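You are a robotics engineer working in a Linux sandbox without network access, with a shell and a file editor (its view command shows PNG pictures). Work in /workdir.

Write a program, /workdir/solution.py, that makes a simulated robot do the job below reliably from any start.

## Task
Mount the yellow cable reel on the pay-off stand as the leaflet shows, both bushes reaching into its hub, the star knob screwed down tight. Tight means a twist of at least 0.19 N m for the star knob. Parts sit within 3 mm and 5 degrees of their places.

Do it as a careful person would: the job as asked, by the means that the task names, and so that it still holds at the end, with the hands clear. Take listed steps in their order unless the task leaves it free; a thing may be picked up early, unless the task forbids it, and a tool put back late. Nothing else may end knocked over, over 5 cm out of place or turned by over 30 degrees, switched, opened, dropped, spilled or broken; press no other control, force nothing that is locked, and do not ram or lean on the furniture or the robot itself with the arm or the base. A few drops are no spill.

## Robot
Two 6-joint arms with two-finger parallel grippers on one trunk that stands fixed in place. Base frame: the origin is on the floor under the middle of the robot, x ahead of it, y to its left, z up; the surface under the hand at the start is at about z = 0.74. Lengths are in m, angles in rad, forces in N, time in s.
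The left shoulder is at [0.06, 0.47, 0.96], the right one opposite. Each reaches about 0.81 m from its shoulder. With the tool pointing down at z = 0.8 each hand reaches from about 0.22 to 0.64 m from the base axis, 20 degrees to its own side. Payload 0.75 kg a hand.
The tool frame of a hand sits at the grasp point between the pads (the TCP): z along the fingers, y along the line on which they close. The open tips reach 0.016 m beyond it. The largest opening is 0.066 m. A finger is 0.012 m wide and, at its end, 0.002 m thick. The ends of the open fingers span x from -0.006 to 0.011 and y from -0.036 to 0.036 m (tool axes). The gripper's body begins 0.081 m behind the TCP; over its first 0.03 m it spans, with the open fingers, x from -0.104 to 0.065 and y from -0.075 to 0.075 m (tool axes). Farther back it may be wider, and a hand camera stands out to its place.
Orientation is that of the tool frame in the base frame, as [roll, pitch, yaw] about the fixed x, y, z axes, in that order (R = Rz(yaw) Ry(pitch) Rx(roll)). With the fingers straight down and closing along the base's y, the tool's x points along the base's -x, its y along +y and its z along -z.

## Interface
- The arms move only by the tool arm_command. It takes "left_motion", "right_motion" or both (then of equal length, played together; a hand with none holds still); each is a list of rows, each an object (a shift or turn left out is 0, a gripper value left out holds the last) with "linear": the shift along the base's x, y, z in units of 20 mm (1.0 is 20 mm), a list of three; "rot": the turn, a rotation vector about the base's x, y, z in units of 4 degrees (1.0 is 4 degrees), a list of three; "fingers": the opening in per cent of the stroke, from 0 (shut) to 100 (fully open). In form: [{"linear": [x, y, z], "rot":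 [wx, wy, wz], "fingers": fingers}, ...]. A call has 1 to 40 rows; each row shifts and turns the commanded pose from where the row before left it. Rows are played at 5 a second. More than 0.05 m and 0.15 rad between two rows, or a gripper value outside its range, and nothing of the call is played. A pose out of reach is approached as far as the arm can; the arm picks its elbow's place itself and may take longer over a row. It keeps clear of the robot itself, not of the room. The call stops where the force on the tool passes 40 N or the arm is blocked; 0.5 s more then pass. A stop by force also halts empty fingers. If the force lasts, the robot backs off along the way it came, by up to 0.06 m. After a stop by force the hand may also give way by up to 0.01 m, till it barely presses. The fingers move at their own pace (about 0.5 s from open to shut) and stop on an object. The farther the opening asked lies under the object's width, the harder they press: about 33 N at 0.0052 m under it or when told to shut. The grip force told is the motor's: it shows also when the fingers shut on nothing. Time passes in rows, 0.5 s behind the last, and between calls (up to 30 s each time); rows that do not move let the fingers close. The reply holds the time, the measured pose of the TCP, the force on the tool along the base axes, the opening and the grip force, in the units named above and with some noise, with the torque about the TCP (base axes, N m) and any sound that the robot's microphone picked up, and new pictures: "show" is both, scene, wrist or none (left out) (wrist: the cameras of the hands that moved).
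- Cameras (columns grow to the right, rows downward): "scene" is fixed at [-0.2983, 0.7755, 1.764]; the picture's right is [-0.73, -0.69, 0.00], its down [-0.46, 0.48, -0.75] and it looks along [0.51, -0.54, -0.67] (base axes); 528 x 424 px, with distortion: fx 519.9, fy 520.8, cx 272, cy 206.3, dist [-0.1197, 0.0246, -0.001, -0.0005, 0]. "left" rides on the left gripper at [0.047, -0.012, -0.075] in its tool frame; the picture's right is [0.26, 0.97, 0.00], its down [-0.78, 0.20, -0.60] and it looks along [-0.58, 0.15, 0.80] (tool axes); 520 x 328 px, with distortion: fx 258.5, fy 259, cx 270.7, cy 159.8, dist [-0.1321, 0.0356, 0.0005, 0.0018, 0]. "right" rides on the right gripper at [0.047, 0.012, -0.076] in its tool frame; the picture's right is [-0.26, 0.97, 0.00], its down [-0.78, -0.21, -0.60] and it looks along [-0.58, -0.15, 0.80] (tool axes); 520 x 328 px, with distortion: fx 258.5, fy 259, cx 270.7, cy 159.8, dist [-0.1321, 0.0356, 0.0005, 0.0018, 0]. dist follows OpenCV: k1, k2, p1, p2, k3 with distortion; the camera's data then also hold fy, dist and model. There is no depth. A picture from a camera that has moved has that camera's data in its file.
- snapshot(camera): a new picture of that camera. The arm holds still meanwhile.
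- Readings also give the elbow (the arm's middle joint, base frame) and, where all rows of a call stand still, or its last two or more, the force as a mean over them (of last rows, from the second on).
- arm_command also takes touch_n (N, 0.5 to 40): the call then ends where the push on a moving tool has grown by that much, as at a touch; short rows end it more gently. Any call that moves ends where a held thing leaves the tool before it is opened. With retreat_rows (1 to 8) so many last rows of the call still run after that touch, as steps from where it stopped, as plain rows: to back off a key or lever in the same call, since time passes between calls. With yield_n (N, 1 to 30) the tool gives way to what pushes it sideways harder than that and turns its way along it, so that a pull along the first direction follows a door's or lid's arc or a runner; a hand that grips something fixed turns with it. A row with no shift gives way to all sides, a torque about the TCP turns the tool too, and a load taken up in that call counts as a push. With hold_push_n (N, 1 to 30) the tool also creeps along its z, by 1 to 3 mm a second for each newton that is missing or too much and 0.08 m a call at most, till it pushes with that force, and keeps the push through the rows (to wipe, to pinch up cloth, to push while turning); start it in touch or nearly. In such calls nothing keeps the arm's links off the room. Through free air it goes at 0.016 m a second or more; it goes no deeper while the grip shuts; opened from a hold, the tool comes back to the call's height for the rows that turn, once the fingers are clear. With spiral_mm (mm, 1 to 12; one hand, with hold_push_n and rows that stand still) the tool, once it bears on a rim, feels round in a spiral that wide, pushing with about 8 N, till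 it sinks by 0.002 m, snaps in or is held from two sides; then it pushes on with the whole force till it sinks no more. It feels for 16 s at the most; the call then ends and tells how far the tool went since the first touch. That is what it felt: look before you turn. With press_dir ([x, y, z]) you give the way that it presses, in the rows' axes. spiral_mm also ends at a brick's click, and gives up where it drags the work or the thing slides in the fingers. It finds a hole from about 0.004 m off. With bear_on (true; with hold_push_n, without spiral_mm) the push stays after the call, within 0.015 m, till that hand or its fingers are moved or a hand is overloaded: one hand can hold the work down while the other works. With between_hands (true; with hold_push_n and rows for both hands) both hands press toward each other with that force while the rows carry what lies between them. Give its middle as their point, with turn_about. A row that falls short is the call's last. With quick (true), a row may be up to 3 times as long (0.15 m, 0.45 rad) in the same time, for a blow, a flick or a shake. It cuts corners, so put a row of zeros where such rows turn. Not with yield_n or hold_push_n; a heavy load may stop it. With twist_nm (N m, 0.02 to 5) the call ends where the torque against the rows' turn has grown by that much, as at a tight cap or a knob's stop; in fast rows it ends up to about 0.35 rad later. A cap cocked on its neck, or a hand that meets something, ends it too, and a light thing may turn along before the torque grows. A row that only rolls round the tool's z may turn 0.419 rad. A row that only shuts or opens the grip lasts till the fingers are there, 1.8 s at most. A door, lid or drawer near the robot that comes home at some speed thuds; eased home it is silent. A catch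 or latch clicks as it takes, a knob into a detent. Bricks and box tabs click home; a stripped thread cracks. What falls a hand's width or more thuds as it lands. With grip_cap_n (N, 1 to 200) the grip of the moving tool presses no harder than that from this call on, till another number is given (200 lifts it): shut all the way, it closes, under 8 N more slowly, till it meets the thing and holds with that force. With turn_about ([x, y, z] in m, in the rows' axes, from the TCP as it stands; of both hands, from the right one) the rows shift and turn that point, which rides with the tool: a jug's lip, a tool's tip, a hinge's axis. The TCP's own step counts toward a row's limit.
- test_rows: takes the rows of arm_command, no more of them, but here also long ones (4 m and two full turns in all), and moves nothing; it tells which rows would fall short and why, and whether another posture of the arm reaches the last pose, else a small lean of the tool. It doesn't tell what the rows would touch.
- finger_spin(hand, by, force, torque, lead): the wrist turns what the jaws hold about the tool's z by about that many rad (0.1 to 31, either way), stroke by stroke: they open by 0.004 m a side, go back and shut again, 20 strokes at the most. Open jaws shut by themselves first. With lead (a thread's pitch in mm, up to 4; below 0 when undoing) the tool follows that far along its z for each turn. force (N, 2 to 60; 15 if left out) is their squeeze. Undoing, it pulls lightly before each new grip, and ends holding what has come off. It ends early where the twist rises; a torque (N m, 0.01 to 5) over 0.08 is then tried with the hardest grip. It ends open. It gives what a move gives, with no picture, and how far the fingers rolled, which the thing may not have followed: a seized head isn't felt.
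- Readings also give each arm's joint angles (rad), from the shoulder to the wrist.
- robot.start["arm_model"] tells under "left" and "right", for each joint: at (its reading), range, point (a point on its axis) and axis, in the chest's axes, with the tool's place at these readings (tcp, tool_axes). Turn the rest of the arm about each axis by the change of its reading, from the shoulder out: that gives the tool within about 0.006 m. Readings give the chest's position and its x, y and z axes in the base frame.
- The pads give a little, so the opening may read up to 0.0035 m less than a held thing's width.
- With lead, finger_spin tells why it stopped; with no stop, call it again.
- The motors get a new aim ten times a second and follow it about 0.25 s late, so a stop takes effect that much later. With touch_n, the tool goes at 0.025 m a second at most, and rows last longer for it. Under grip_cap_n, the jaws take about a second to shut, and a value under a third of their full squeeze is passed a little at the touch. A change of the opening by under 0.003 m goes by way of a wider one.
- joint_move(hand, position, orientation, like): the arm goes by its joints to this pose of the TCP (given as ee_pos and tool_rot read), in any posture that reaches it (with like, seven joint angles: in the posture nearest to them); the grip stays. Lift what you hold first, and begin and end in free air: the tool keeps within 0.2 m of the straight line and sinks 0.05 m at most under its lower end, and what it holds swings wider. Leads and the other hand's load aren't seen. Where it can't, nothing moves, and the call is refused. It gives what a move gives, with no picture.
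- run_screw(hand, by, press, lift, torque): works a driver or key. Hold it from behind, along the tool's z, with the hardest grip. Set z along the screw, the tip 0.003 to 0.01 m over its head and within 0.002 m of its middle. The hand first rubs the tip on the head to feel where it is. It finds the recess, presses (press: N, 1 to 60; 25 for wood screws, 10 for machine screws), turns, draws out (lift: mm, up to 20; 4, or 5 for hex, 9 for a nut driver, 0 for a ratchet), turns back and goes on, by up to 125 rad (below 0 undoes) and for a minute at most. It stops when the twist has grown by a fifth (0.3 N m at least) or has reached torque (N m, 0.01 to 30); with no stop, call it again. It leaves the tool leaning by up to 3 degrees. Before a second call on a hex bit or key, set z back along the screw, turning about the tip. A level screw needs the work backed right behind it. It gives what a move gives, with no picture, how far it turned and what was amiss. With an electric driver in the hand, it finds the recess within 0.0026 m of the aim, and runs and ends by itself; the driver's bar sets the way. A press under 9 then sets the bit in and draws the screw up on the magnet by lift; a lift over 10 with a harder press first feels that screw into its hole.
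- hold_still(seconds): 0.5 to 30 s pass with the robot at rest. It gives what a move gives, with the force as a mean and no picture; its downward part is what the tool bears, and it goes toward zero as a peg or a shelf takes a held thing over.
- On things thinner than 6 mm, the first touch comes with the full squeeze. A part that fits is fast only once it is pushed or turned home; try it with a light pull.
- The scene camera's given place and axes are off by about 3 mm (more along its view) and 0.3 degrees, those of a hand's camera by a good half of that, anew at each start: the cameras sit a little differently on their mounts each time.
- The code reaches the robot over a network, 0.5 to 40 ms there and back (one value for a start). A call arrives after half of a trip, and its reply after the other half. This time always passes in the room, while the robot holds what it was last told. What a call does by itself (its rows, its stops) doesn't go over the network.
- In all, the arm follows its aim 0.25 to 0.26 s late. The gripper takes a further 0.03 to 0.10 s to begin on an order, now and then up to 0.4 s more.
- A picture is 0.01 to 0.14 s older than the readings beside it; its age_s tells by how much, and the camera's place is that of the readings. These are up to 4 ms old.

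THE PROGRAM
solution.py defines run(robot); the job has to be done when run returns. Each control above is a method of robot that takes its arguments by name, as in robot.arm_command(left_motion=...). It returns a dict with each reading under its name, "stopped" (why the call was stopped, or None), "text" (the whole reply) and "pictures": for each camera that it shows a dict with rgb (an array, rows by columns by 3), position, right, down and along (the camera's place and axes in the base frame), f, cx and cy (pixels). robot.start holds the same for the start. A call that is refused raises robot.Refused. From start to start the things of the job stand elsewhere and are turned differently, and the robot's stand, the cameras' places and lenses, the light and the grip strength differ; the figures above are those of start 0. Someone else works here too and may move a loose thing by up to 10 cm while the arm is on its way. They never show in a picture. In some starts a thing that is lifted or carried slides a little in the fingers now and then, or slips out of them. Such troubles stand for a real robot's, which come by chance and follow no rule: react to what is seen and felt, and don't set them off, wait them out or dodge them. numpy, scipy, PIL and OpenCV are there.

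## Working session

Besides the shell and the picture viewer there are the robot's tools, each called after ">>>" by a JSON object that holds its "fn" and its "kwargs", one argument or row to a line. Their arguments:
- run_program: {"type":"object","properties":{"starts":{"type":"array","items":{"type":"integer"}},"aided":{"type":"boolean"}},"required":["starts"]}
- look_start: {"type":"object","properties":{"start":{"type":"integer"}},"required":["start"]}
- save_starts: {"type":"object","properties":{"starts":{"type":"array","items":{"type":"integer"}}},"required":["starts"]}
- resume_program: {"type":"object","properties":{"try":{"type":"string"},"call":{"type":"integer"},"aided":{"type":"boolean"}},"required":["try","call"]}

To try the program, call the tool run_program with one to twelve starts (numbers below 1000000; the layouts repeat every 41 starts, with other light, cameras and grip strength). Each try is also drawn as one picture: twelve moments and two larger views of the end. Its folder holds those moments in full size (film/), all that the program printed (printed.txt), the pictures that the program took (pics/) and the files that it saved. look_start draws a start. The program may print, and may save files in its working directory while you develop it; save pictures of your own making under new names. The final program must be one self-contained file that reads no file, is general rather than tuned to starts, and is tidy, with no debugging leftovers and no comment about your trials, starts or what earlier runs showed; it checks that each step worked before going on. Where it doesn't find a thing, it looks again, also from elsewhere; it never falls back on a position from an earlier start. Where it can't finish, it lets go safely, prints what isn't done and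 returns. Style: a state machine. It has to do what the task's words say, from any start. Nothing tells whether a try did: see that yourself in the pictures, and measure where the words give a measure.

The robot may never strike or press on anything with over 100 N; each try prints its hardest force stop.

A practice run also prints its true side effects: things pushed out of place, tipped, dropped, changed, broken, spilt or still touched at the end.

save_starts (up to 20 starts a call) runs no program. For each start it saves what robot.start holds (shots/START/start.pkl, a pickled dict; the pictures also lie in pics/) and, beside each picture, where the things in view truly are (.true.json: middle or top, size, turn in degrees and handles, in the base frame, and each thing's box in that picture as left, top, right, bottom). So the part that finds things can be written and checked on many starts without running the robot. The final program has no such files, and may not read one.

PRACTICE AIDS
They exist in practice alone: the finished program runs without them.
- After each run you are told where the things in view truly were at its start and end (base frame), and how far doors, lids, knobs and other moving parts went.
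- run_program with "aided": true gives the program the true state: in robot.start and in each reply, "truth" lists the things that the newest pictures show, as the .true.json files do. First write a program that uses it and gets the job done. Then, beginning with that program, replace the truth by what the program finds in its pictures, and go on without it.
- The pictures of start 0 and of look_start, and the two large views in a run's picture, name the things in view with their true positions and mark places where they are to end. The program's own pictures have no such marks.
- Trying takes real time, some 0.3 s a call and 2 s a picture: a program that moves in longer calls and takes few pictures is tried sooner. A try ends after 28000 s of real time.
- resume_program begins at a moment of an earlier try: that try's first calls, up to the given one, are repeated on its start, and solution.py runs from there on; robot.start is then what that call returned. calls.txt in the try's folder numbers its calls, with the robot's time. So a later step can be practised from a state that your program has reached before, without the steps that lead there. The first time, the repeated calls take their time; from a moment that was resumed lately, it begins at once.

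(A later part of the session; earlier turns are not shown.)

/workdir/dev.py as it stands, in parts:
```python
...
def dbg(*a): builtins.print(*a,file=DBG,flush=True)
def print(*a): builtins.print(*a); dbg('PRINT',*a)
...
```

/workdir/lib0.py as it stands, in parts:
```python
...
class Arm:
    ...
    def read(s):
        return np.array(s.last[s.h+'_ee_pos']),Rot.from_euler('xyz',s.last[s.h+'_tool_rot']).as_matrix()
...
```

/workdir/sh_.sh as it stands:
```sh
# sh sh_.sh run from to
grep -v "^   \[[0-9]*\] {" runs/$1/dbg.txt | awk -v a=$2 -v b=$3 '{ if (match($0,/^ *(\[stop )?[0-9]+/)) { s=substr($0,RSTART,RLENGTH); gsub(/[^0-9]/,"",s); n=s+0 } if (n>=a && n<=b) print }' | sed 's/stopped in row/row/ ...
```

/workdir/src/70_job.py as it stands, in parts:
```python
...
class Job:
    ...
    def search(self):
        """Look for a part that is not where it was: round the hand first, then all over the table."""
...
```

```bash
cd /workdir && sh sh_.sh 044_start132 30 75; sed -n '/^--- 6[0-9] /,+1p' runs/044_start132/replies.txt | cut -c1-520
```

```text
40 t60 SURVEY
    stand [0.3981 0.1214 0.74  ] [array([-0.1,  0. ,  0.4, -0.1, -0.8, -3. ]), array([-1. , -0.6,  0.5,  3.1, -0.8, -0.8])] [array([ 0.548, -0.225]), array([ 0.429, -0.015]), array([0.3
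40 t60 CHOOSE
    plan cork disc right lean 5 turn 0 cost 2.5 at [ 0.548 -0.225  0.74 ] stop (array([ 0.25 , -0.055,  0.74 ]), 0, 90)
40 t60 APPROACH
    43 approach disc s0.99 n103 d[-0.1  0.2  0.2] r[ 0. -0. -0.] at[ 151.7 -345.8    0.2] tilt0.0 true [0.548, -0.226, 0.744] t0 y-106.0
43 t78 PICK
    46 grip w52.8 F [-2.7 -1.5  6.5]
    48 look_in_hand disc s0.91 n81 d[ 1.6 -0.8 -0.3] r[ 0.5 -0.8 -0. ] at[ 153.5 -346.    25.7] tilt1.0 true [0.549, -0.226, 0.771] t0 y-107.0
48 t85 PUT_DOWN
    52 look_in_hand disc s0.89 n79 d[ 0.1 -0.2  0.5] r[-0.2 -1.4  0. ] at[-151.6 -181.6   29.3] tilt1.2 true [0.246, -0.061, 0.776] t0 y22.0
56 t100 CHOOSE
    plan cork disc left lean 10 turn -70 cost 5.2 at [ 0.251 -0.052  0.74 ] stop None
56 t100 APPROACH
    60 approach disc s0.96 n101 d[-0.4 -0.5 -1.2] r[-0.1  0.  -0. ] at[-147.7 -174.7   -1.2] tilt0.1 true [0.25, -0.053, 0.744] t0 y22.0
60 t114 PICK
   [stop 67] row 1 (left hand):  40 N 
    67 grip w28.0 F [-0.2 -0.7 -1.3]
PRINT Trouble: the cork disc is not in the fingers.
67 t122 RECOVER
70 t126 SEARCH
--- 60 arm_command {'left_motion': 1, 'show': 'wrist'}
t: 114.3 | left_ee_pos: [0.2545, -0.043, 0.8073] | left_tool_rot: [-3.128, 0.173, 0.749] | left_ft_force: [-1.0, 1.4, 1.6] | left_mean force: [-1.1, 1.8, 1.84] | left_torque: [0.04, -0.02, -0.02] | left_gripper_width: 0.0661 | left_finger_force: 0.0 | left_joint angles: [1.148, 0.833, 0.0, 1.127, 0.183, 1.147, -1.319] | left joints allow a turn about the tool's z of: [1.745, -4.363]
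--- 61 arm_command {'left_motion': 3}
t: 115.8 | left_ee_pos: [0.2501, -0.0566, 0.788] | left_tool_rot: [-3.127, 0.176, 0.745] | left_ft_force: [-1.4, 2.4, 1.0] | left_torque: [0.17, 0.01, -0.07] | left_gripper_width: 0.0661 | left_finger_force: 0.1 | left_joint angles: [1.164, 0.904, 0.0, 1.059, 0.187, 1.141, -1.309] | left joints allow a turn about the tool's z of: [1.745, -4.363]
--- 62 arm_command {'left_motion': 2}
t: 116.8 | left_ee_pos: [0.2493, -0.057, 0.7876] | left_tool_rot: [-3.13, 0.173, 0.756] | left_ft_force: [0.5, -2.0, 0.7] | left_torque: [-0.1, -0.03, 0.01] | left_gripper_width: 0.0661 | left_finger_force: 0.1 | left_joint angles: [1.168, 0.904, 0.0, 1.059, 0.182, 1.138, -1.293] | left joints allow a turn about the tool's z of: [1.745, -4.363]
--- 63 arm_command {'left_motion': 2}
t: 117.8 | left_ee_pos: [0.2478, -0.055, 0.7875] | left_tool_rot: [-3.117, 0.171, 0.751] | left_ft_force: [0.7, -1.4, 0.5] | left_torque: [0.0, -0.06, 0.01] | left_gripper_width: 0.0661 | left_finger_force: 0.2 | left_joint angles: [1.168, 0.904, 0.0, 1.059, 0.185, 1.15, -1.299] | left joints allow a turn about the tool's z of: [1.745, -4.363]
--- 64 arm_command {'left_motion': 5}
t: 119.3 | left_ee_pos: [0.2486, -0.0521, 0.7599] | left_tool_rot: [-3.112, 0.176, 0.756] | left_ft_force: [0.1, 4.8, 17.8] | left_torque: [-0.11, -0.42, 0.1] | left_gripper_width: 0.0647 | left_finger_force: 0.0 | left_joint angles: [1.161, 0.944, 0.0, 1.079, 0.197, 1.096, -1.316] | left joints allow a turn about the tool's z of: [1.745, -4.363]
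--- 65 arm_command {'left_motion': 2}
t: 120.3 | left_ee_pos: [0.249, -0.0528, 0.7596] | left_tool_rot: [-3.119, 0.175, 0.766] | left_ft_force: [-1.8, 9.7, 22.4] | left_torque: [-0.15, -0.4, 0.23] | left_gripper_width: 0.064 | left_finger_force: 0.1 | left_joint angles: [1.164, 0.941, 0.0, 1.086, 0.194, 1.082, -1.302] | left joints allow a turn about the tool's z of: [1.745, -0.349]
--- 66 arm_command {'left_motion': 2}
t: 121.2 | left_ee_pos: [0.2489, -0.0528, 0.7596] | left_tool_rot: [-3.119, 0.175, 0.768] | left_ft_force: [-3.9, 15.8, 20.8] | left_torque: [-0.1, -0.56, 0.25] | left_gripper_width: 0.064 | left_finger_force: 0.2 | left_joint angles: [1.162, 0.941, 0.0, 1.086, 0.194, 1.082, -1.302] | left joints allow a turn about the tool's z of: [1.745, -0.349]
--- 67 arm_command {'left_motion': 1, 'grip_cap_n': 200}
t: 122.1 | left_ee_pos: [0.2484, -0.0542, 0.7597] | left_tool_rot: [-3.128, 0.18, 0.754] | left_ft_force: [-0.2, -0.7, -1.3] | left_mean force: [-3.15, 12.24, 19.65] | left_torque: [-0.08, -0.11, -0.01] | left_gripper_width: 0.028 | left_finger_force: 0.0 | left_joint angles: [1.164, 0.941, 0.0, 1.087, 0.197, 1.073, -1.318] | left joints allow a turn about the tool's z of: [1.745, -4.363] | stops so far: 1, the hardest at 40 N | stopped in row 1 (left hand): the force on the tool passed its limit at 40 N (the readi
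--- 68 arm_command {'left_motion': 1}
t: 122.8 | left_ee_pos: [0.2483, -0.0542, 0.7597] | left_tool_rot: [-3.128, 0.18, 0.754] | left_ft_force: [0.4, 0.1, -0.4] | left_mean force: [-0.1, -0.42, -0.15] | left_torque: [-0.09, -0.14, 0.01] | left_gripper_width: 0.028 | left_finger_force: 0.0 | left_joint angles: [1.164, 0.941, 0.0, 1.087, 0.199, 1.073, -1.318] | left joints allow a turn about the tool's z of: [1.745, -4.363] | stops so far: 1, the hardest at 40 N
--- 69 arm_command {'left_motion': 1}
t: 123.8 | left_ee_pos: [0.2483, -0.0541, 0.7596] | left_tool_rot: [-3.126, 0.18, 0.754] | left_ft_force: [1.5, -2.6, 0.3] | left_mean force: [0.87, -1.64, -0.12] | left_torque: [0.06, 0.1, -0.01] | left_gripper_width: 0.038 | left_finger_force: 0.0 | left_joint angles: [1.164, 0.941, 0.0, 1.089, 0.199, 1.073, -1.318] | left joints allow a turn about the tool's z of: [1.745, -4.363] | stops so far: 1, the hardest at 40 N
```

```bash
cd /workdir && cat > st1.py <<'E'
import sys,glob,re
for run in sys.argv[1:]:
  for d in sorted(glob.glob(f'/workdir/runs/{run}*'),key=lambda d:int(d.split('start')[1])):
    T=open(d+'/dbg.txt').read().split('\n')
    plan=None; cur=None
    for l in T:
        m=re.match(r'    plan (.*) (left|right) lean (-?\d+) turn (-?\d+)',l)
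        if m: plan=m.groups()
        m=re.match(r'(\d+) t(\d+) ([A-Z_]+)$',l)
        if m:
            if cur is not None:
                if any('feel' in c for c in cur) or 'all' in sys.argv: print(d[-12:],plan[0][-9:],plan[1][0],plan[2],' '.join(cur),m.group(3))
            cur=[] if m.group(3)=='THREAD' else None
        elif cur is not None:
            m=re.match(r'\s+\d+ held at \[(.*?)\] F \[(.*?)\]',l)
            if m: cur.append('('+','.join(m.group(1).split())+' F'+m.group(2).split()[2]+')')
            elif '[stop' in l: cur.append('feel' if 'sank' in l or 'spiral' in l or 'felt' in l else 'STOP')
E
python st1.py 037 038 039 040 041 044 | cut -c1-260; python st1.py 039 041 044 all | awk '{print $2,$3}' | sort | uniq -c
```

```text
/039_start50 spring r 45 (0.7,0.1,143.7 F3.1) (2.4,1.3,126.8 F6.8) feel (2.7,2.9,114.2 F-0.8) (-0.3,-0.6,115.3 F0.3) CHECK
/039_start55 cork disc r 35 (2.3,-0.8,141.4 F1.9) (1.7,1.9,126.2 F8.4) feel (1.5,1.6,122.8 F3.7) (2.7,4.4,36.5 F5.2) CHECK
/039_start55 ower bush r 35 (0.6,0.3,140.7 F-0.4) (2.1,2.1,129.2 F6.4) feel (1.4,1.5,121.1 F1.9) STOP (4.3,7.5,117.4 F2.6) CHECK
/040_start94 cork disc r 35 (-1.2,-1.1,137.8 F3.6) (1.7,1.8,129.8 F6.7) feel (1.6,2.7,123. F0.4) (2.2,4.1,38.5 F5.3) CHECK
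/041_start27 pper bush r 20 (0.4,1.9,145.2 F2.) feel (1.1,-0.1,114.3 F1.3) (-0.1,-0.4,121.7 F2.7) (-0.7,-0.8,103.7 F2.9) CHECK
044_start127 cork disc r 20 (0.1,-0.9,138.8 F0.) (1.2,1.9,128.6 F8.1) feel (1.,1.2,124.6 F-4.2) (4.2,3.6,69.6 F12.3) RECOVER
044_start134 cork disc r 35 (1.1,2.9,147. F3.) feel (2.8,2.5,129.6 F3.4) (0.4,-0.,125.6 F12.8) feel (0.2,-0.3,122.4 F3.6) (3.1,2.9,39.5 F5.5) RECOVER
     29 cork disc
     28 ower bush
     27 pper bush
     27 reel l
      1 reel r
      7 spring l
     20 spring r
```

```bash
cd /workdir && python st1.py 039 041 044 all | grep -v "reel" | sort -k4,4 -k5,5n | awk '{$1="";print}' | cut -c1-150 | awk '{ if ($2=="r"||$3=="r") print }' | head -70
```

```text
 spring r 10 (-0.3,-0.7,138.7 F2.6) (-0.1,-0.6,118.9 F2.6) (0.2,0.,117.8 F-0.4) CHECK
 spring r 10 (0.6,0.3,139.4 F2.6) (2.7,0.2,120.8 F2.7) (2.7,0.3,120.4 F1.3) CHECK
 spring r 10 (1.4,1.,139.9 F2.8) (-0.3,-0.5,118.8 F2.6) (-0.4,-0.5,118.5 F2.4) CHECK
 spring r 20 (0.4,0.,139. F2.3) (-0.3,-1.2,118.1 F1.9) (-0.5,-1.,117.2 F-0.9) CHECK
 spring r 20 (-1.1,0.2,140.7 F2.4) (0.,-1.5,117.4 F1.5) (0.4,-1.2,118.2 F-0.1) CHECK
 spring r 20 (0.2,0.4,139.9 F1.7) (-1.2,-0.5,118.3 F2.) (-0.9,-0.2,118.3 F0.3) CHECK
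 spring r 20 (0.7,-0.7,138.9 F2.1) (-1.1,-0.8,120.9 F7.6) (-1.2,-0.8,120.7 F1.6) CHECK
 spring r 20 (-0.5,-2.3,138.7 F1.7) (-0.7,-1.4,119.7 F2.4) (-0.8,-1.1,118.5 F1.6) CHECK
 spring r 25 (0.9,-1.7,137.9 F2.6) (-0.9,-1.2,115.2 F1.) (-0.8,-0.5,115.1 F1.1) CHECK
 spring r 25 (0.2,0.1,139.6 F2.8) (0.2,-0.1,118.2 F3.2) (0.,-0.2,117.9 F0.7) CHECK
 spring r 30 (-0.7,-1.7,137.1 F2.1) (-0.,-0.2,120.6 F9.9) (0.1,-0.1,120.5 F11.8) CHECK
 spring r 30 (-0.3,-0.4,139.7 F2.7) (-1.8,-1.1,117.6 F1.9) (-1.2,-1.3,118.2 F-1.1) CHECK
 spring r 30 (-0.5,-0.8,137.1 F1.5) (-0.7,-1.9,116.2 F3.5) (0.2,-1.8,116.2 F0.7) CHECK
 spring r 35 (-0.2,-0.2,141. F2.5) (0.5,0.9,123.2 F3.2) (0.4,0.8,121.5 F0.4) CHECK
 spring r 35 (-0.7,-0.2,142.1 F3.3) (1.2,1.3,124.8 F3.1) (2.6,3.6,108.7 F4.3) (-2.1,-2.8,109.2 F-3.8) CHECK
 spring r 35 (-1.2,0.1,137.5 F1.4) (-0.7,-0.8,118.4 F4.1) (-0.8,-0.8,118. F1.7) CHECK
 spring r 35 (-0.7,0.5,137.3 F1.6) (-0.4,-0.5,119.6 F6.4) (-0.6,-0.4,119.3 F6.3) CHECK
 spring r 35 (-0.4,-0.8,140. F1.6) (-0.1,-0.8,120.7 F4.3) (-0.1,-0.8,120.5 F2.1) CHECK
 spring r 35 (-1.7,1.1,141.2 F1.5) (0.9,1.1,123.5 F1.) (1.1,1.9,122.7 F-0.3) CHECK
 spring r 45 (0.7,0.1,143.7 F3.1) (2.4,1.3,126.8 F6.8) feel (2.7,2.9,114.2 F-0.8) (-0.3,-0.6,115.3 F0.3) CHECK
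 cork disc r 10 (-1.5,-0.,135.4 F1.3) (-0.5,-0.8,118.3 F2.1) (-0.7,-1.3,65.3 F2.8) CHECK
 pper bush r 10 (-0.6,-0.7,140.7 F2.4) (0.4,-0.1,121.2 F2.7) (0.5,0.1,103.8 F2.1) CHECK
 cork disc r 10 (-0.4,-0.8,139.6 F2.7) (-0.7,-1.2,120.3 F2.9) (-1.1,-1.2,65.4 F3.6) CHECK
 ower bush r 10 (-1.9,-0.5,139.4 F3.4) (0.1,-0.7,121.2 F1.8) (-0.7,-1.1,55.8 F2.7) CHECK
 pper bush r 10 (1.3,-1.1,139. F2.4) (0.1,-0.9,117.7 F3.3) (0.,-0.5,101.7 F7.7) CHECK
 cork disc r 10 (-0.4,-0.6,136.2 F2.9) (-0.2,-1.5,115.9 F3.2) (-0.6,-1.3,61.7 F3.1) CHECK
 ower bush r 10 (0.3,-2.1,141.3 F2.9) (0.5,-0.5,121.8 F2.4) (-0.8,-1.2,57.4 F2.7) CHECK
 pper bush r 10 (-2.3,0.7,139.3 F1.2) (0.,-0.5,120.7 F1.9) (-0.2,-0.7,102. F6.) CHECK
 ower bush r 15 (1.,0.2,140.9 F2.5) (-0.1,-0.7,117.2 F2.5) (-0.4,-1.2,51.5 F3.) CHECK
 cork disc r 20 (-0.5,-0.2,139.7 F3.) (-0.2,-1.4,118.7 F3.2) (-0.5,-1.4,59.1 F2.5) CHECK
 ower bush r 20 (0.4,0.9,143.1 F1.8) (0.3,-1.4,118.3 F2.7) (0.1,-1.9,47.6 F1.4) CHECK
 pper bush r 20 (-1.7,-2.,141.3 F2.) (1.3,-1.6,117.9 F1.7) (0.7,-1.9,99. F2.4) CHECK
 cork disc r 20 (-0.7,-1.,139.7 F3.1) (-0.4,-0.8,119.3 F2.) (-0.9,-1.2,60. F2.4) CHECK
 cork disc r 20 (-1.2,-0.4,134.1 F2.1) (-0.3,-1.1,118.2 F2.5) (-0.5,-2.1,59.9 F2.1) CHECK
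 ower bush r 20 (-2.7,-0.3,137.8 F2.4) (0.,-0.9,120.5 F2.3) (-0.,-1.5,52.2 F1.7) CHECK
 pper bush r 20 (0.4,1.9,145.2 F2.) feel (1.1,-0.1,114.3 F1.3) (-0.1,-0.4,121.7 F2.7) (-0.7,-0.8,103.7 F2.9) CHECK
 cork disc r 20 (1.6,-2.7,137.5 F0.) (0.5,0.1,123.6 F5.1) (-0.4,-2.3,62. F3.2) CHECK
 cork disc r 20 (0.1,-0.9,138.8 F0.) (1.2,1.9,128.6 F8.1) feel (1.,1.2,124.6 F-4.2) (4.2,3.6,69.6 F12.3) RECOVER
 ower bush r 25 (-1.3,-1.9,137.7 F1.8) (-0.5,-0.8,119.3 F2.4) (0.7,-1.4,47.1 F2.9) CHECK
 pper bush r 25 (-0.4,-0.3,136.9 F1.8) (0.1,-0.6,116.5 F2.1) (0.4,-0.5,100.4 F8.) CHECK
 pper bush r 25 (0.3,0.7,138.7 F2.) (-0.,-1.,117.2 F1.8) (-0.2,-0.9,98.5 F3.1) CHECK
 pper bush r 25 (-0.6,-1.2,139.5 F2.) (0.1,0.1,122.9 F2.8) (0.1,-0.1,104.6 F2.8) CHECK
 ower bush r 25 (-2.3,0.7,135. F1.9) (0.4,-0.6,119. F3.) (-0.1,-1.5,51. F3.7) CHECK
 pper bush r 25 (-2.9,-0.8,133.2 F3.1) (-0.6,-0.9,118.1 F2.4) (-0.3,-1.,98.9 F1.8) CHECK
 pper bush r 25 (-1.,-0.5,139.2 F1.2) (0.2,-0.1,121.5 F3.2) (0.3,-0.9,101.8 F1.5) CHECK
 cork disc r 30 (0.1,-0.9,138.4 F0.9) (0.2,-0.,124. F1.7) (-0.5,-0.8,42.8 F2.) (0.3,-0.4,46.1 F-6.4) CHECK
 pper bush r 30 (-0.3,0.4,140.2 F2.2) (-0.7,-0.6,119.5 F2.4) (-0.6,-0.4,101.1 F2.6) CHECK
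 cork disc r 30 (-0.4,-1.1,135.1 F2.2) (-0.1,-0.3,118.2 F2.2) (-0.5,-0.7,55.7 F3.2) CHECK
 ower bush r 30 (0.4,0.,140.5 F2.5) (-0.5,-0.9,118.5 F1.7) (-0.4,-1.1,36.3 F2.5) CHECK
 pper bush r 30 (-1.,0.5,138.8 F1.8) (-0.1,-0.7,116.9 F1.5) (-0.6,-1.1,98.4 F2.8) CHECK
 cork disc r 30 (-0.3,-0.3,140.1 F2.4) (-0.3,-0.7,118.7 F2.3) (-1.4,-1.4,54.8 F2.5) CHECK
 ower bush r 30 (-0.3,-0.5,138.9 F1.6) (0.,-1.3,119.6 F2.6) (-0.,-0.8,41.2 F3.) CHECK
 pper bush r 30 (-0.5,-0.3,143.1 F1.9) (2.3,-0.4,122.6 F2.8) (2.6,-0.6,114.3 F13.9) CHECK
 pper bush r 30 (-0.5,-0.8,142. F2.) (-0.,-0.9,117.4 F1.) (-0.,-0.7,100.9 F2.1) CHECK
 ower bush r 30 (-0.7,-0.7,140.4 F2.) (1.,0.8,120.6 F3.3) (1.,-0.4,44.1 F2.6) CHECK
 pper bush r 35 (-1.3,-1.3,134.5 F1.3) (0.,-1.,117. F1.5) (-0.1,-1.2,100.3 F2.) CHECK
 cork disc r 35 (-0.4,-0.6,139.1 F1.8) (-0.,-1.,119.1 F3.1) (0.7,-1.9,29.9 F3.3) CHECK
 pper bush r 35 (0.4,-0.7,137.3 F2.5) (-0.2,-0.7,119. F1.9) (-0.2,-1.1,100. F3.1) CHECK
 cork disc r 35 (-0.5,-0.2,140.3 F2.8) (-0.4,-0.4,119.6 F2.3) (-0.5,-0.1,30.3 F3.4) CHECK
 ower bush r 35 (-1.,-0.6,138.6 F2.4) (0.6,0.,120.5 F1.8) (-0.1,-0.1,39. F3.9) CHECK
 pper bush r 35 (-0.1,-0.2,140.6 F2.6) (-0.2,-0.7,118.7 F2.8) (-0.6,-0.7,99.9 F4.7) CHECK
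 cork disc r 35 (2.3,-0.8,141.4 F1.9) (1.7,1.9,126.2 F8.4) feel (1.5,1.6,122.8 F3.7) (2.7,4.4,36.5 F5.2) CHECK
 ower bush r 35 (0.6,0.3,140.7 F-0.4) (2.1,2.1,129.2 F6.4) feel (1.4,1.5,121.1 F1.9) STOP (4.3,7.5,117.4 F2.6) CHECK
 pper bush r 35 (-1.,2.1,140.7 F1.9) (0.6,0.2,121. F2.3) (1.6,2.6,110.8 F12.1) CHECK
 ower bush r 35 (-0.6,-0.6,137.9 F0.9) (0.2,-0.5,117.7 F0.7) (-0.2,-0.8,44. F1.6) CHECK
 ower bush r 35 (-1.6,-0.1,138.1 F2.) (-0.2,-1.4,120.8 F6.1) (0.,-1.,35.1 F2.2) CHECK
 cork disc r 35 (-0.8,-0.9,138.5 F3.8) (0.7,0.6,128.2 F9.9) (-0.,-0.6,66.7 F2.8) (-0.1,0.,19.8 F7.3) CHECK
 pper bush r 35 (-0.8,-0.8,137. F2.3) (-0.1,-0.8,118.6 F3.6) (-0.3,-1.1,103.5 F3.4) CHECK
 cork disc r 35 (1.1,2.9,147. F3.) feel (2.8,2.5,129.6 F3.4) (0.4,-0.,125.6 F12.8) feel (0.2,-0.3,122.4 F3.6) (3.1,2.9,39.5 F5.5) RECOVER
 ower bush r 40 (-0.4,-1.,141.7 F2.1) (0.7,-1.4,119.1 F3.7) (1.2,-1.6,40.7 F3.) CHECK
```

```bash
cd /workdir && sed -n '/^--- 7[1-8] /,+1p' runs/044_start127/replies.txt | sed 's/right_//g; s/| right joints allow.*//' | cut -c1-330; cat sl.py | head -30
```

```text
--- 71 arm_command {'left_motion': 1, 'show': 'wrist'}
t: 121.0 | left_ee_pos: [0.2883, 0.1658, 0.9647] | left_tool_rot: [3.123, 0.395, 2.213] | left_ft_force: [2.4, -2.7, -1.7] | left_mean force: [2.21, -2.12, -1.35] | left_torque: [0.05, 0.12, 0.0] | left_gripper_width: 0.0662 | left_finger_force: 0.1 | left_joint angles: [0.941, -0.108, 0.0, 2.075, -0.035, 0.782, 0.035] | left jo
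--- 72 arm_command {'motion': 5, 'touch_n': 25}
t: 123.2 | ee_pos: [0.3956, 0.0245, 0.8958] | tool_rot: [-3.102, 0.36, -2.156] | ft_force: [-3.2, -5.1, 0.0] | torque: [0.17, -0.06, 0.01] | gripper_width: 0.0544 | finger_force: 33.4 | joint angles: [0.988, 0.686, 0.0, 1.127, -0.049, 0.97, 0.028] 
--- 73 arm_command {'motion': 2}
t: 124.1 | ee_pos: [0.3963, 0.0245, 0.896] | tool_rot: [-3.098, 0.361, -2.152] | ft_force: [0.6, 0.5, 0.7] | torque: [-0.12, 0.1, -0.03] | gripper_width: 0.0544 | finger_force: 32.8 | joint angles: [0.988, 0.686, 0.0, 1.127, -0.052, 0.969, 0.028] 
--- 74 arm_command {'motion': 2}
t: 125.0 | ee_pos: [0.3962, 0.0246, 0.8959] | tool_rot: [-3.098, 0.361, -2.156] | ft_force: [0.4, -1.5, -0.8] | torque: [0.04, 0.09, -0.02] | gripper_width: 0.0544 | finger_force: 33.0 | joint angles: [0.988, 0.686, 0.0, 1.127, -0.054, 0.969, 0.031] 
--- 75 arm_command {'motion': 2}
t: 126.0 | ee_pos: [0.3957, 0.025, 0.8957] | tool_rot: [-3.1, 0.363, -2.151] | ft_force: [1.7, 1.9, 0.3] | torque: [-0.2, 0.05, 0.01] | gripper_width: 0.0544 | finger_force: 33.2 | joint angles: [0.988, 0.686, 0.0, 1.127, -0.049, 0.965, 0.024] 
--- 76 arm_command {'motion': 6, 'touch_n': 25}
t: 127.7 | ee_pos: [0.3963, 0.0271, 0.8855] | tool_rot: [-3.102, 0.377, -2.149] | ft_force: [-0.9, -2.8, 8.1] | torque: [-0.22, 0.19, 0.01] | gripper_width: 0.0544 | finger_force: 32.8 | joint angles: [0.99, 0.695, 0.0, 1.148, -0.049, 0.923, 0.026] 
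--- 77 arm_command {'motion': 5, 'hold_push_n': 6, 'spiral_mm': 4, 'press_dir': [0, 0, -1]}
t: 135.7 | ee_pos: [0.3963, 0.0266, 0.8815] | tool_rot: [-3.103, 0.365, -2.157] | ft_force: [-3.2, -4.5, -4.2] | mean force: [-2.85, -4.47, 7.96] | torque: [0.21, -0.2, 0.01] | gripper_width: 0.0546 | finger_force: 32.3 | joint angles: [0.99, 0.707, 0.0, 1.14, -0.051, 0.934, 0.035] 
--- 78 arm_command {'motion': 15, 'touch_n': 25}
t: 139.8 | ee_pos: [0.3995, 0.0304, 0.8265] | tool_rot: [-3.101, 0.386, -2.155] | ft_force: [1.9, 1.1, 12.3] | torque: [-0.08, 0.24, -0.03] | gripper_width: 0.0435 | finger_force: 27.3 | joint angles: [0.988, 0.785, 0.0, 1.192, -0.058, 0.78, 0.042] 
import glob,re,sys
for d in sorted(glob.glob('runs/0[3-9]*')):
    try: T=open(d+'/dbg.txt').read().split('\n'); R=open(d+'/replies.txt').read()
    except: continue
    for i,l in enumerate(T):
        if '[stop' in l and 'left the tool' in l or 'not in the fingers' in l:
            m=re.search(r'stop (\d+)',l); pos=''
            if m:
                r=re.search(r'--- %s .*\n.*ee_pos: (\[.*?\])'%m.group(1),R); pos=r and r.group(1)
            st=[x for x in T[:i] if re.match(r'\d+ t\d+',x)][-1]
            pl=[x for x in T[:i] if x.startswith('    plan')][-1:]
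            before=[x[x.index('true'):] for x in T[:i] if 'true' in x][-1:]
            after=[x[x.index('true'):] for x in T[i:] if 'true' in x][:1]
            print(d[5:],st,pl and pl[0][9:22],l.strip()[:32],pos,before,after)
```

```bash
cd /workdir && sed -n '/^--- 7[78] /,+1p' runs/044_start127/replies.txt | sed 's/right_//g' | cut -c330-900; echo; sed -n '/^--- \(59\|6[0-7]\) /,+1p' runs/044_start134/replies.txt | sed 's/right_//g; s/| right joints allow.*//' | cut -c1-300; grep -n "stop 7[78]" -A1 runs/044_start127/dbg.txt | cut -c1-600
```

```text
 of: [2.967, -2.967] | the right tool went since the first touch: [0.0, -0.0002, -0.004] | stopped in row 5 (right hand): it sank and bears again, or is held from two sides; the commanded pose is now the measured one



--- 59 arm_command {'left_motion': 1, 'show': 'wrist'}
t: 93.2 | left_ee_pos: [0.2764, 0.2138, 0.9587] | left_tool_rot: [-3.107, 0.379, 2.351] | left_ft_force: [0.3, 1.0, 3.0] | left_mean force: [0.3, 0.18, 2.61] | left_torque: [0.09, 0.16, 0.06] | left_gripper_width: 0.066 | left_finger_force: 0.0 | left_joint angles: [0.864, -0.237, 0.0, 2.225, 0.012,
--- 60 arm_command {'motion': 6, 'touch_n': 25}
t: 95.7 | ee_pos: [0.3944, 0.0759, 0.898] | tool_rot: [-3.046, 0.612, -2.035] | ft_force: [1.0, 1.4, 3.0] | torque: [-0.17, 0.18, -0.02] | gripper_width: 0.0531 | finger_force: 32.7 | joint angles: [1.038, 0.7, 0.0, 1.176, -0.096, 0.651, 0.021] 
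--- 61 arm_command {'motion': 5, 'hold_push_n': 6, 'spiral_mm': 4, 'press_dir': [0, 0, -1]}
t: 100.1 | ee_pos: [0.3957, 0.0758, 0.8808] | tool_rot: [-3.042, 0.607, -2.039] | ft_force: [-3.0, -4.2, 3.4] | mean force: [-1.84, -3.99, 6.48] | torque: [0.07, 0.01, 0.0] | gripper_width: 0.0531 | finger_force: 32.8 | joint angles: [1.038, 0.724, 0.0, 1.189, -0.108, 0.62, 0.035] 
--- 62 arm_command {'motion': 2}
t: 101.0 | ee_pos: [0.3945, 0.0751, 0.8839] | tool_rot: [-3.051, 0.588, -2.04] | ft_force: [-2.2, -4.2, -2.2] | torque: [0.11, -0.14, 0.03] | gripper_width: 0.0531 | finger_force: 33.0 | joint angles: [1.038, 0.726, 0.0, 1.169, -0.091, 0.656, 0.017] 
--- 63 arm_command {'motion': 2}
t: 102.0 | ee_pos: [0.3954, 0.0757, 0.8877] | tool_rot: [-3.051, 0.587, -2.04] | ft_force: [-3.7, -6.7, -1.4] | torque: [0.16, -0.19, 0.05] | gripper_width: 0.0531 | finger_force: 32.9 | joint angles: [1.037, 0.726, 0.0, 1.154, -0.087, 0.674, 0.014] 
--- 64 arm_command {'motion': 2}
t: 102.9 | ee_pos: [0.3956, 0.0757, 0.888] | tool_rot: [-3.052, 0.588, -2.046] | ft_force: [-2.6, -3.6, -0.3] | torque: [-0.12, 0.12, -0.06] | gripper_width: 0.0531 | finger_force: 33.0 | joint angles: [1.037, 0.726, 0.0, 1.154, -0.087, 0.674, 0.017] 
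--- 65 arm_command {'motion': 5, 'touch_n': 25}
t: 105.0 | ee_pos: [0.396, 0.0757, 0.8767] | tool_rot: [-3.047, 0.604, -2.033] | ft_force: [-7.2, -10.7, 12.8] | torque: [-0.31, 0.2, -0.05] | gripper_width: 0.0531 | finger_force: 33.0 | joint angles: [1.035, 0.733, 0.0, 1.187, -0.093, 0.616, 0.016] 
--- 66 arm_command {'motion': 5, 'hold_push_n': 6, 'spiral_mm': 4, 'press_dir': [0, 0, -1]}
t: 116.4 | ee_pos: [0.3945, 0.0754, 0.8732] | tool_rot: [-3.049, 0.648, -2.037] | ft_force: [-4.0, -7.0, 3.6] | mean force: [-1.12, -0.75, 8.1] | torque: [0.19, -0.08, 0.01] | gripper_width: 0.0531 | finger_force: 33.0 | joint angles: [1.037, 0.716, 0.0, 1.25, -0.101, 0.529, 0.033] 
--- 67 arm_command {'motion': 20, 'touch_n': 25}
t: 121.4 | ee_pos: [0.3963, 0.0791, 0.7905] | tool_rot: [-3.061, 0.616, -2.038] | ft_force: [-2.7, -5.5, 5.5] | torque: [0.12, -0.06, 0.04] | gripper_width: 0.0486 | finger_force: 30.5 | joint angles: [1.033, 0.881, 0.0, 1.222, -0.101, 0.421, 0.037] 
29:   [stop 77] stopped in row 5 (right hand): it sank and bears again, or is held from two sides; the commanded pose is now the measured one
30-   [77] {'the right tool went since the first touch': [0.0, -0.0002, -0.004]}
```

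```bash
cd /workdir && grep -n "THREAD" runs/039_start55/dbg.txt | head -3; sh sh_.sh 039_start55 50 125 | cut -c1-170
```

```text
13:54 t90 THREAD
37:91 t150 THREAD
64:137 t209 THREAD
    50 look_in_hand disc s0.90 n82 d[ 1.7 -1.3  1.7] r[-0.8  0.6 -0. ] at[ 116.3 -290.    30.4] tilt1.3 
50 t84 CARRY
    53 look_in_hand disc s0.83 n75 d[ 0.1  0.1 -0.1] r[-0.  -0.1 -0. ] at[ -0.8   3.7 174.5] tilt1.2 
54 t90 THREAD
    59 watch stand s0.98 n118 d[-1.7  2.5  2.2] r[ 0.1 -0.   0. ] at[ 1.1 -0.6 -0.2] tilt0.1 
    59 centre disc s0.95 n52 d[-1.1 -1.8  0. ] r[0.5 0.4 0. ] at[ -1.1  -1.8 155.7] tilt1.0 
    66 watch stand s0.97 n112 d[-1.5  2.3  2. ] r[ 0.1 -0.  -0. ] at[ 0.5 -0.6 -0.7] tilt0.1 
    66 centre disc s0.96 n51 d[-0.  -0.1  0.1] r[ 0.3  0.5 -0. ] at[ -0.8   0.2 154.8] tilt0.8 
    67 held at [  2.3  -0.8 141.4] F [0.5 0.3 1.9] off [-1.1 -1.9  0.2]
    71 held at [  1.7   1.9 126.2] F [-4.7 -6.4  8.4] off [-1.1 -1.9  0.2]
   [stop 72] row 5 (right hand): it sank and bears again, or is held from two sides
    72 held at [  1.5   1.6 122.8] F [-1.8 -4.4  3.7] off [-1.1 -1.9  0.2]
    73 held at [ 2.7  4.4 36.5] F [0.3 0.8 5.2] off [-2.6 -3.6  0.2]
75 t121 CHECK
    77 watch stand s0.98 n114 d[-1.6  2.3  2.1] r[ 0.1 -0.  -0. ] at[ 0.8 -0.6 -0.7] tilt0.1 
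    77 find_on_spindle disc s0.90 n100 d[ 0.1 -0.1 -1. ] r[0. 0. 0.] at[ 0.1 -0.1 19. ] tilt0.0 
PRINT The cork disc is mounted.
77 t126 CHOOSE
    plan lower bush right lean 35 turn 70 cost 7.3 at [ 0.234 -0.194  0.74 ] stop None
77 t126 APPROACH
    81 approach lower s0.91 n138 d[-1.1  1.5 -1.4] r[-0.1 -0.1 -0. ] at[-161.4 -264.7   -1.4] tilt0.1 
81 t137 PICK
    85 grip w27.6 F [-3.1 -2.6  3.1]
    87 look_in_hand lower s0.75 n95 d[0.7 0.5 0.3] r[-0.4 -0.1 -0. ] at[-160.1 -264.1   29.8] tilt0.7 
87 t144 CARRY
    90 look_in_hand lower s0.74 n94 d[-0.3 -0.6  0.1] r[-0.8  0.6  0. ] at[  2.1   3.4 163.2] tilt2.9 
91 t150 THREAD
    95 watch stand s0.98 n118 d[-1.5  2.4  2. ] r[ 0.1 -0.1  0. ] at[ 1.2 -0.5 -0.4] tilt0.1 
    95 centre lower s0.90 n84 d[1.9 2.6 1.4] r[ 1.3 -0.1  0. ] at[  2.3   2.7 158.7] tilt1.0 
    102 watch stand s0.98 n116 d[-1.6  2.4  2.2] r[ 0.1 -0.   0. ] at[ 1.  -0.5 -0.2] tilt0.1 
    102 centre lower s0.88 n81 d[-0.  -0.2 -0.7] r[ 0.9 -0.5 -0. ] at[  0.8  -1.  156.9] tilt1.3 
    108 watch stand s0.98 n115 d[-1.6  2.4  2.1] r[ 0.1 -0.1 -0.1] at[ 0.7 -1.  -0.5] tilt0.1 
    108 centre lower s0.90 n83 d[ 0.1 -0.1 -0.3] r[ 0.5 -0.   0. ] at[  0.1   0.5 157.5] tilt1.3 
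    109 held at [  0.6   0.3 140.7] F [-3.1 -4.3 -0.4] off [-0.6 -1.3  0.6]
    110 held at [  2.1   2.1 129.2] F [-0.5 -1.4  6.4] off [-0.6 -1.3  0.6]
   [stop 111] row 5 (right hand): it sank and bears again, or is held from two sides
    111 held at [  1.4   1.5 121.1] F [-2.9 -3.8  1.9] off [-0.6 -1.3  0.6]
   [stop 112] row 8 (right hand):  40 N 
    112 held at [  4.3   7.5 117.4] F [-0.1  0.4  2.6] off [-2.  -2.8  0.6]
114 t177 CHECK
    117 watch stand s0.97 n115 d[-1.6  2.5  2.2] r[ 0.1 -0.  -0. ] at[ 0.8 -0.6 -0.5] tilt0.1 
    117 find_on_spindle lower s0.82 n129 d[-0.2 -0.1 -0.3] r[ 0.  -0.3 -0. ] at[-0.2 -0.1 28.7] tilt0.3 
PRINT The lower bush is mounted.
117 t183 CHOOSE
    plan reel left lean 5 turn 0 cost 2.5 at [0.367 0.297 0.74 ] stop None
117 t183 APPROACH
    121 approach reel s1.00 n181 d[ 0.2 -0.4 -0.7] r[-0.   0.1 -0. ] at[-27.8 224.2  -0.7] tilt0.1 
121 t191 PICK
```

```bash
cd /workdir && cat > st2.py <<'E'
import sys,glob,re,ast
import numpy as np
want=sys.argv[1]
for run in sys.argv[2:]:
  for d in sorted(glob.glob(f'/workdir/runs/{run}*'),key=lambda d:int(d.split('start')[1])):
    T=open(d+'/dbg.txt').read().split('\n'); R=open(d+'/replies.txt').read()
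    def rep(n):
        m=re.search(r'--- %d arm_command (.*)\n(.*)'%n,R); t=m.group(2)
        g=lambda k:ast.literal_eval(re.search(k+r': (\[.*?\]|[-0-9.]+)',t).group(1))
        return m.group(1),g('ee_pos')[2]*1e3-740,g('ft_force')[2],g('gripper_width')*1e3
    plan=None; fit=None
    for i,l in enumerate(T):
        m=re.match(r'    plan (.*) (left|right) lean (-?\d+) turn (-?\d+)',l)
        if m: plan=m.groups()
        m=re.match(r'\s+\d+ approach .* at\[(.*?)\]',l)
        if m: fit=m.group(1).split()[2]
        m=re.match(r'(\d+) t(\d+) PICK$',l)
        if m and want in plan[0]:
            n=int(m.group(1))+1; s=[]
            while True:
                o,z,f,w=rep(n); n+=1
                if z<30 or 'cap' in o: s.append('%s z%.1f F%.0f w%.1f'%('G' if 'cap' in o else '',z,f,w))
                if 'cap' in o or n>int(m.group(1))+14: break
            h=[x for x in T[i:i+6] if 'look_in_hand' in x]
            print(d[-11:],plan[1][0],plan[2],'fit',fit,'|'.join(s),re.search(r's[0-9.]+ n\d+ (d\[.*?\])',h[0]).group(1) if h else '')
E
python st2.py disc 039 041 044 | cut -c1-170
```

```text
039_start41 r 0 fit -2.2  z20.3 F2 w66.2| z19.8 F2 w66.2|G z18.7 F2 w52.8 d[-0.8  0.5 -0.6]
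039_start41 l 0 fit -0.7  z21.8 F2 w66.1| z21.7 F1 w66.1| z21.5 F2 w66.1|G z21.4 F1 w54.7 d[-0.5 -0.5 -0.3]
039_start45 l 15 fit -2.2  z15.4 F5 w65.9| z15.4 F6 w65.9| z15.3 F9 w65.9|G z15.5 F11 w54.3 d[1.  0.1 1. ]
039_start46 r 0 fit -0.2  z16.4 F3 w65.9| z16.1 F3 w65.9| z16.1 F3 w65.9|G z16.0 F3 w53.3 d[-0.2 -2.1 -0.2]
039_start46 l 10 fit -3.4  z17.8 F1 w65.9| z17.4 F2 w65.9|G z17.3 F4 w54.6 d[ 0.7  1.1 -0.4]
039_start48 r 35 fit -1.9  z21.6 F2 w66.0| z20.6 F3 w66.0|G z20.6 F4 w53.4 d[-0.2  0.3  0.7]
039_start48 r 30 fit 14.8 G z34.1 F2 w53.6 d[-1.2 -1.2  0.4]
039_start49 l 15 fit -1.1  z20.4 F2 w66.0| z19.7 F2 w66.0|G z20.0 F1 w53.7 d[ 0.6 -0.5  0.6]
039_start50 r 5 fit 0.1  z15.5 F4 w66.2| z15.6 F4 w66.2|G z15.4 F3 w0.0 
039_start50 r 0 fit 0.  z14.7 F3 w65.8|G z14.4 F2 w54.8 d[ 0.1  0.2 -0.6]
039_start50 l 15 fit -1.1  z21.0 F2 w66.2| z20.9 F3 w66.2|G z20.7 F2 w54.9 d[ 0.5 -1.4 -0.1]
039_start52 r 35 fit -0.4  z15.8 F6 w65.8| z15.3 F11 w65.1| z15.5 F16 w66.1|G z15.5 F7 w53.0 d[2.8 0.6 0.6]
039_start53 r 35 fit -2.6  z21.4 F3 w66.0| z20.5 F6 w66.0|G z20.9 F4 w54.8 d[1.5 1.7 1.7]
039_start54 r 10 fit -0.8  z19.6 F2 w66.2| z19.6 F2 w66.2|G z19.6 F0 w55.0 d[-0.4  0.8  0.5]
039_start55 r 35 fit -1.4  z21.9 F3 w66.0| z18.0 F6 w65.5|G z18.4 F5 w53.9 d[ 1.7 -1.3  1.7]
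039_start56 r 10 fit -1.3  z17.6 F6 w66.1|G z17.5 F6 w53.8 d[ 0.9 -0.4  0.6]
039_start58 r 20 fit -1.2  z21.3 F3 w65.8| z19.2 F10 w65.8| z19.1 F21 w65.5|G z19.3 F20 w53.1 d[1.3 1.1 0.2]
041_start20 l 20 fit -1.5  z17.3 F3 w65.9| z17.1 F5 w65.9|G z17.2 F5 w54.0 d[ 1.1 -0.6  0.9]
041_start21 l 25 fit -2.1  z16.5 F2 w65.8| z16.2 F5 w65.8| z16.1 F5 w65.8|G z16.2 F3 w54.7 d[ 1.9 -0.6  0.8]
041_start22 r 10 fit -3.3  z16.7 F4 w66.1| z16.6 F6 w66.1| z16.4 F10 w66.1|G z16.7 F6 w54.6 d[1.5 1.3 0.1]
041_start22 l 30 fit -2.  z22.6 F4 w65.9|G z22.8 F4 w53.2 d[0.9 0.2 0.2]
041_start23 r 30 fit -0.6  z19.0 F5 w66.2|G z18.9 F5 w54.5 d[ 0.  -0.9  1.4]
041_start24 l 10 fit -2.8  z16.0 F2 w66.1| z14.4 F6 w66.1| z14.4 F7 w66.1|G z14.3 F6 w53.2 d[0.2 3.2 1.5]
041_start25 r 40 fit -1.5  z20.2 F4 w65.8| z20.1 F5 w65.8| z20.0 F4 w65.9|G z19.9 F4 w53.4 d[ 0.2 -0.8  0.9]
041_start26 r 20 fit -0.9  z21.2 F13 w65.8| z21.0 F17 w65.8|G z20.9 F12 w53.3 d[-1.7  0.3  0.2]
041_start27 r 20 fit -1.  z16.6 F9 w65.8| z15.8 F15 w64.8|G z16.5 F5 w54.0 d[1.3 1.3 1.7]
041_start28 r 30 fit -1.  z17.9 F4 w65.8| z17.6 F6 w65.7|G z17.7 F5 w53.7 d[ 3.1 -3.5  1.5]
041_start29 r 20 fit -0.1  z18.4 F8 w65.1| z18.0 F13 w65.0| z18.0 F11 w66.1|G z18.3 F1 w55.2 d[ 1.  -1.6  0.7]
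44_start123 l 25 fit -1.7  z20.8 F2 w66.1| z20.7 F1 w66.1| z20.1 F3 w66.0|G z20.4 F0 w53.4 d[ 0.1 -1.1  0. ]
44_start124 l 5 fit -2.1  z17.5 F3 w65.9|G z17.4 F4 w54.7 d[-0.3 -1.3  0.6]
44_start127 r 20 fit -2.1  z14.5 F6 w66.0| z14.2 F4 w65.8| z14.1 F8 w65.3|G z14.3 F11 w54.4 d[0.2 0.1 1. ]
44_start127 l 40 fit 14.7 G z34.9 F8 w58.8 
44_start129 r 0 fit 0.4  z15.9 F3 w65.8| z15.8 F3 w65.8| z15.7 F11 w65.8|G z15.7 F5 w53.1 d[ 1.8 -3.5  0.6]
44_start129 l 20 fit -1.9  z16.2 F10 w65.8| z16.6 F16 w65.7| z16.1 F17 w65.7|G z16.4 F8 w54.7 d[-1.8  0.   2.7]
44_start130 r 35 fit -1.8  z21.1 F3 w66.1| z20.6 F2 w66.0| z20.6 F4 w66.1|G z20.6 F4 w53.1 d[1.6 0.4 0.7]
44_start130 r 35 fit -2.1  z20.4 F6 w65.7| z20.4 F6 w66.0| z20.4 F7 w66.0|G z20.8 F6 w53.1 d[ 1.5 -1.5  1.2]
44_start132 r 5 fit 0.2  z15.5 F5 w66.3|G z15.4 F6 w52.8 d[ 1.6 -0.8 -0.3]
44_start132 l 10 fit -1.2  z19.9 F18 w64.7| z19.6 F22 w64.0| z19.6 F21 w64.0|G z19.7 F-1 w28.0 
44_start134 r 35 fit -0.4  z15.8 F3 w65.9| z15.7 F4 w65.9| z15.6 F6 w66.0|G z15.8 F2 w53.1 d[ 2.2 -0.8  1.7]
44_start139 r 10 fit -1.5  z18.4 F6 w66.0| z18.2 F9 w66.1| z18.2 F7 w66.1|G z18.1 F9 w53.8 d[ 0.6 -0.2 -0.1]
```

```bash
cd /workdir && sh sh_.sh 044_start124 305 345 | cut -c1-175; sed -n '/^--- 3\(2[3-9]\|30\) /,+1p' runs/044_start124/replies.txt | sed 's/right_//g; s/| right joints allow.*//' | cut -c1-230; echo; sh sh_.sh 044_start134 186 252 | cut -c1-175
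```

```text
    305 look_in_hand knob s0.81 n68 d[-1.1  0.1  0.2] r[ 1.4  0.5 -1.6] at[ -35.3 -141.3   26.5] tilt1.5 true [0.361, -0.069, 0.779] t1 y81.0
305 t510 CARRY
PRINT Trouble: TEST DROP.
307 t514 RECOVER
310 t517 SEARCH
    320 SPACE knob n3 s0.78 t9 at[ 0.405 -0.339  0.744] 11s true [0.399, -0.342, 0.752] t180 y92.0
    320 SPACE knob^ n3 s0.96 t0 at[ 0.406 -0.339  0.751] 14s true [0.399, -0.342, 0.752] t180 y92.0
320 t537 CHOOSE
    plan star knob right lean -48 turn -30 cost 9.3 at [ 0.406 -0.339  0.74 ] stop (array([ 0.4  , -0.175,  0.767]), 105, 90)
320 t537 APPROACH
    323 approach knob s0.86 n117 d[-0.2 -0.1 -0.3] r[ 0.   0.1 -0.1] at[   5.3 -412.9   -0.3] tilt0.1 true [0.399, -0.342, 0.752] t180 y92.0
323 t572 PICK
    330 grip w37.7 F [-2.4  0.2 11.4]
PRINT Trouble: the star knob is not in the fingers.
330 t581 RECOVER
333 t586 SEARCH
338 t593 CHOOSE
    plan star knob right lean -48 turn 30 cost 9.3 at [ 0.406 -0.347  0.74 ] stop (array([ 0.4  , -0.175,  0.767]), 105, 90)
338 t593 APPROACH
    341 approach knob s0.87 n117 d[ 0.   0.2 -0. ] r[-0.2  0.1  0.5] at[   4.8 -419.8   -0. ] tilt0.3 true [0.398, -0.349, 0.752] t180 y91.0
341 t607 PICK
--- 323 arm_command {'motion': 1, 'show': 'wrist'}
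t: 572.4 | ee_pos: [0.4428, -0.3511, 0.8048] | tool_rot: [-3.06, -0.866, 2.916] | ft_force: [-6.2, -1.4, 2.0] | mean force: [-6.53, -1.31, 2.4] | torque: [-0.02, 0.13, 0.04] | gripper_width: 0.0659 | finger_force: 0.0 | joint angl
--- 324 arm_command {'motion': 4}
t: 574.3 | ee_pos: [0.4097, -0.3487, 0.7979] | tool_rot: [-3.063, -0.873, 2.915] | ft_force: [8.1, 1.2, -3.8] | torque: [-0.08, 0.11, 0.09] | gripper_width: 0.0461 | finger_force: 0.2 | joint angles: [0.201, 0.888, 0.0, 1.316, 0.2
--- 325 arm_command {'motion': 2}
t: 575.2 | ee_pos: [0.4136, -0.346, 0.8012] | tool_rot: [-3.072, -0.862, 2.928] | ft_force: [0.1, 0.3, -2.3] | torque: [-0.03, -0.11, 0.02] | gripper_width: 0.0461 | finger_force: 0.1 | joint angles: [0.206, 0.887, 0.0, 1.297, 0.2
--- 326 arm_command {'motion': 2}
t: 576.2 | ee_pos: [0.4104, -0.3457, 0.7989] | tool_rot: [-3.065, -0.867, 2.922] | ft_force: [6.0, 1.2, -2.3] | torque: [0.02, -0.02, 0.04] | gripper_width: 0.0461 | finger_force: 0.2 | joint angles: [0.209, 0.887, 0.0, 1.312, 0.2
--- 327 arm_command {'motion': 5}
t: 577.7 | ee_pos: [0.4094, -0.3454, 0.7734] | tool_rot: [-3.066, -0.869, 2.923] | ft_force: [-4.1, -1.1, 6.8] | torque: [-0.08, 0.23, 0.06] | gripper_width: 0.0461 | finger_force: 0.1 | joint angles: [0.209, 0.941, 0.0, 1.302, 0.
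--- 328 arm_command {'motion': 2}
t: 578.6 | ee_pos: [0.4109, -0.3456, 0.7728] | tool_rot: [-3.06, -0.86, 2.915] | ft_force: [-3.6, -0.9, 10.5] | torque: [-0.15, 0.28, -0.01] | gripper_width: 0.0461 | finger_force: 0.1 | joint angles: [0.209, 0.941, 0.0, 1.297, 0.
--- 329 arm_command {'motion': 2}
t: 579.5 | ee_pos: [0.411, -0.3461, 0.7726] | tool_rot: [-3.051, -0.859, 2.911] | ft_force: [0.1, -0.3, 11.0] | torque: [-0.23, 0.28, -0.04] | gripper_width: 0.0463 | finger_force: 0.2 | joint angles: [0.209, 0.941, 0.0, 1.297, 0.
--- 330 arm_command {'motion': 1, 'grip_cap_n': 200}
t: 580.9 | ee_pos: [0.4112, -0.3452, 0.7729] | tool_rot: [-3.049, -0.857, 2.907] | ft_force: [-2.4, 0.2, 11.4] | mean force: [-1.65, -0.4, 11.79] | torque: [-0.27, 0.29, -0.08] | gripper_width: 0.0377 | finger_force: 29.6 | joint 

    189 grip w49.9 F [-0.3 -0.8  0.6]
    191 look_in_hand upper s0.69 n57 d[ 0.5 -1.5  1.2] r[-0.4 -0.1 -0. ] at[ -21.4 -186.8   30.4] tilt0.5 true [0.373, -0.115, 0.783] t179 y-91.0
    191 look_in_hand upper s0.69 n57 d[ 0.5 -1.5  1.2] r[-0.5 -0.1 -0. ] at[ -21.4 -186.8   30.4] tilt0.5 true [0.373, -0.115, 0.783] t179 y-91.0
191 t308 CARRY
PRINT Trouble: TEST DROP.
193 t312 RECOVER
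196 t315 SEARCH
    207 SPACE upper n3 s0.93 t49 at[ 0.429 -0.052  0.757] 4s true [0.426, -0.057, 0.757] t131 y148.0
    207 SPACE lower n3 s0.49 t89 at[ 0.436 -0.036  0.737] 6s true [0.426, -0.057, 0.757] t131 y148.0
207 t335 CHOOSE
PRINT Trouble: no hand can take the upper bush where it lies.
207 t335 RECOVER
210 t350 SEARCH
    221 SPACE upper n3 s0.41 t87 at[0.373 0.186 0.762] 4s true [0.397, 0.07, 0.781] t0 y-1.0
    242 SPACE upper n3 s0.45 t64 at[ 0.621 -0.042  0.744] 4s true [0.426, -0.057, 0.757] t131 y148.0
    248 SPACE upper n3 s0.93 t49 at[ 0.429 -0.052  0.757] 10s true [0.426, -0.057, 0.757] t131 y148.0
248 t427 CHOOSE
PRINT Trouble: no hand can take the upper bush where it lies.
248 t427 RECOVER
251 t438 SEARCH
```

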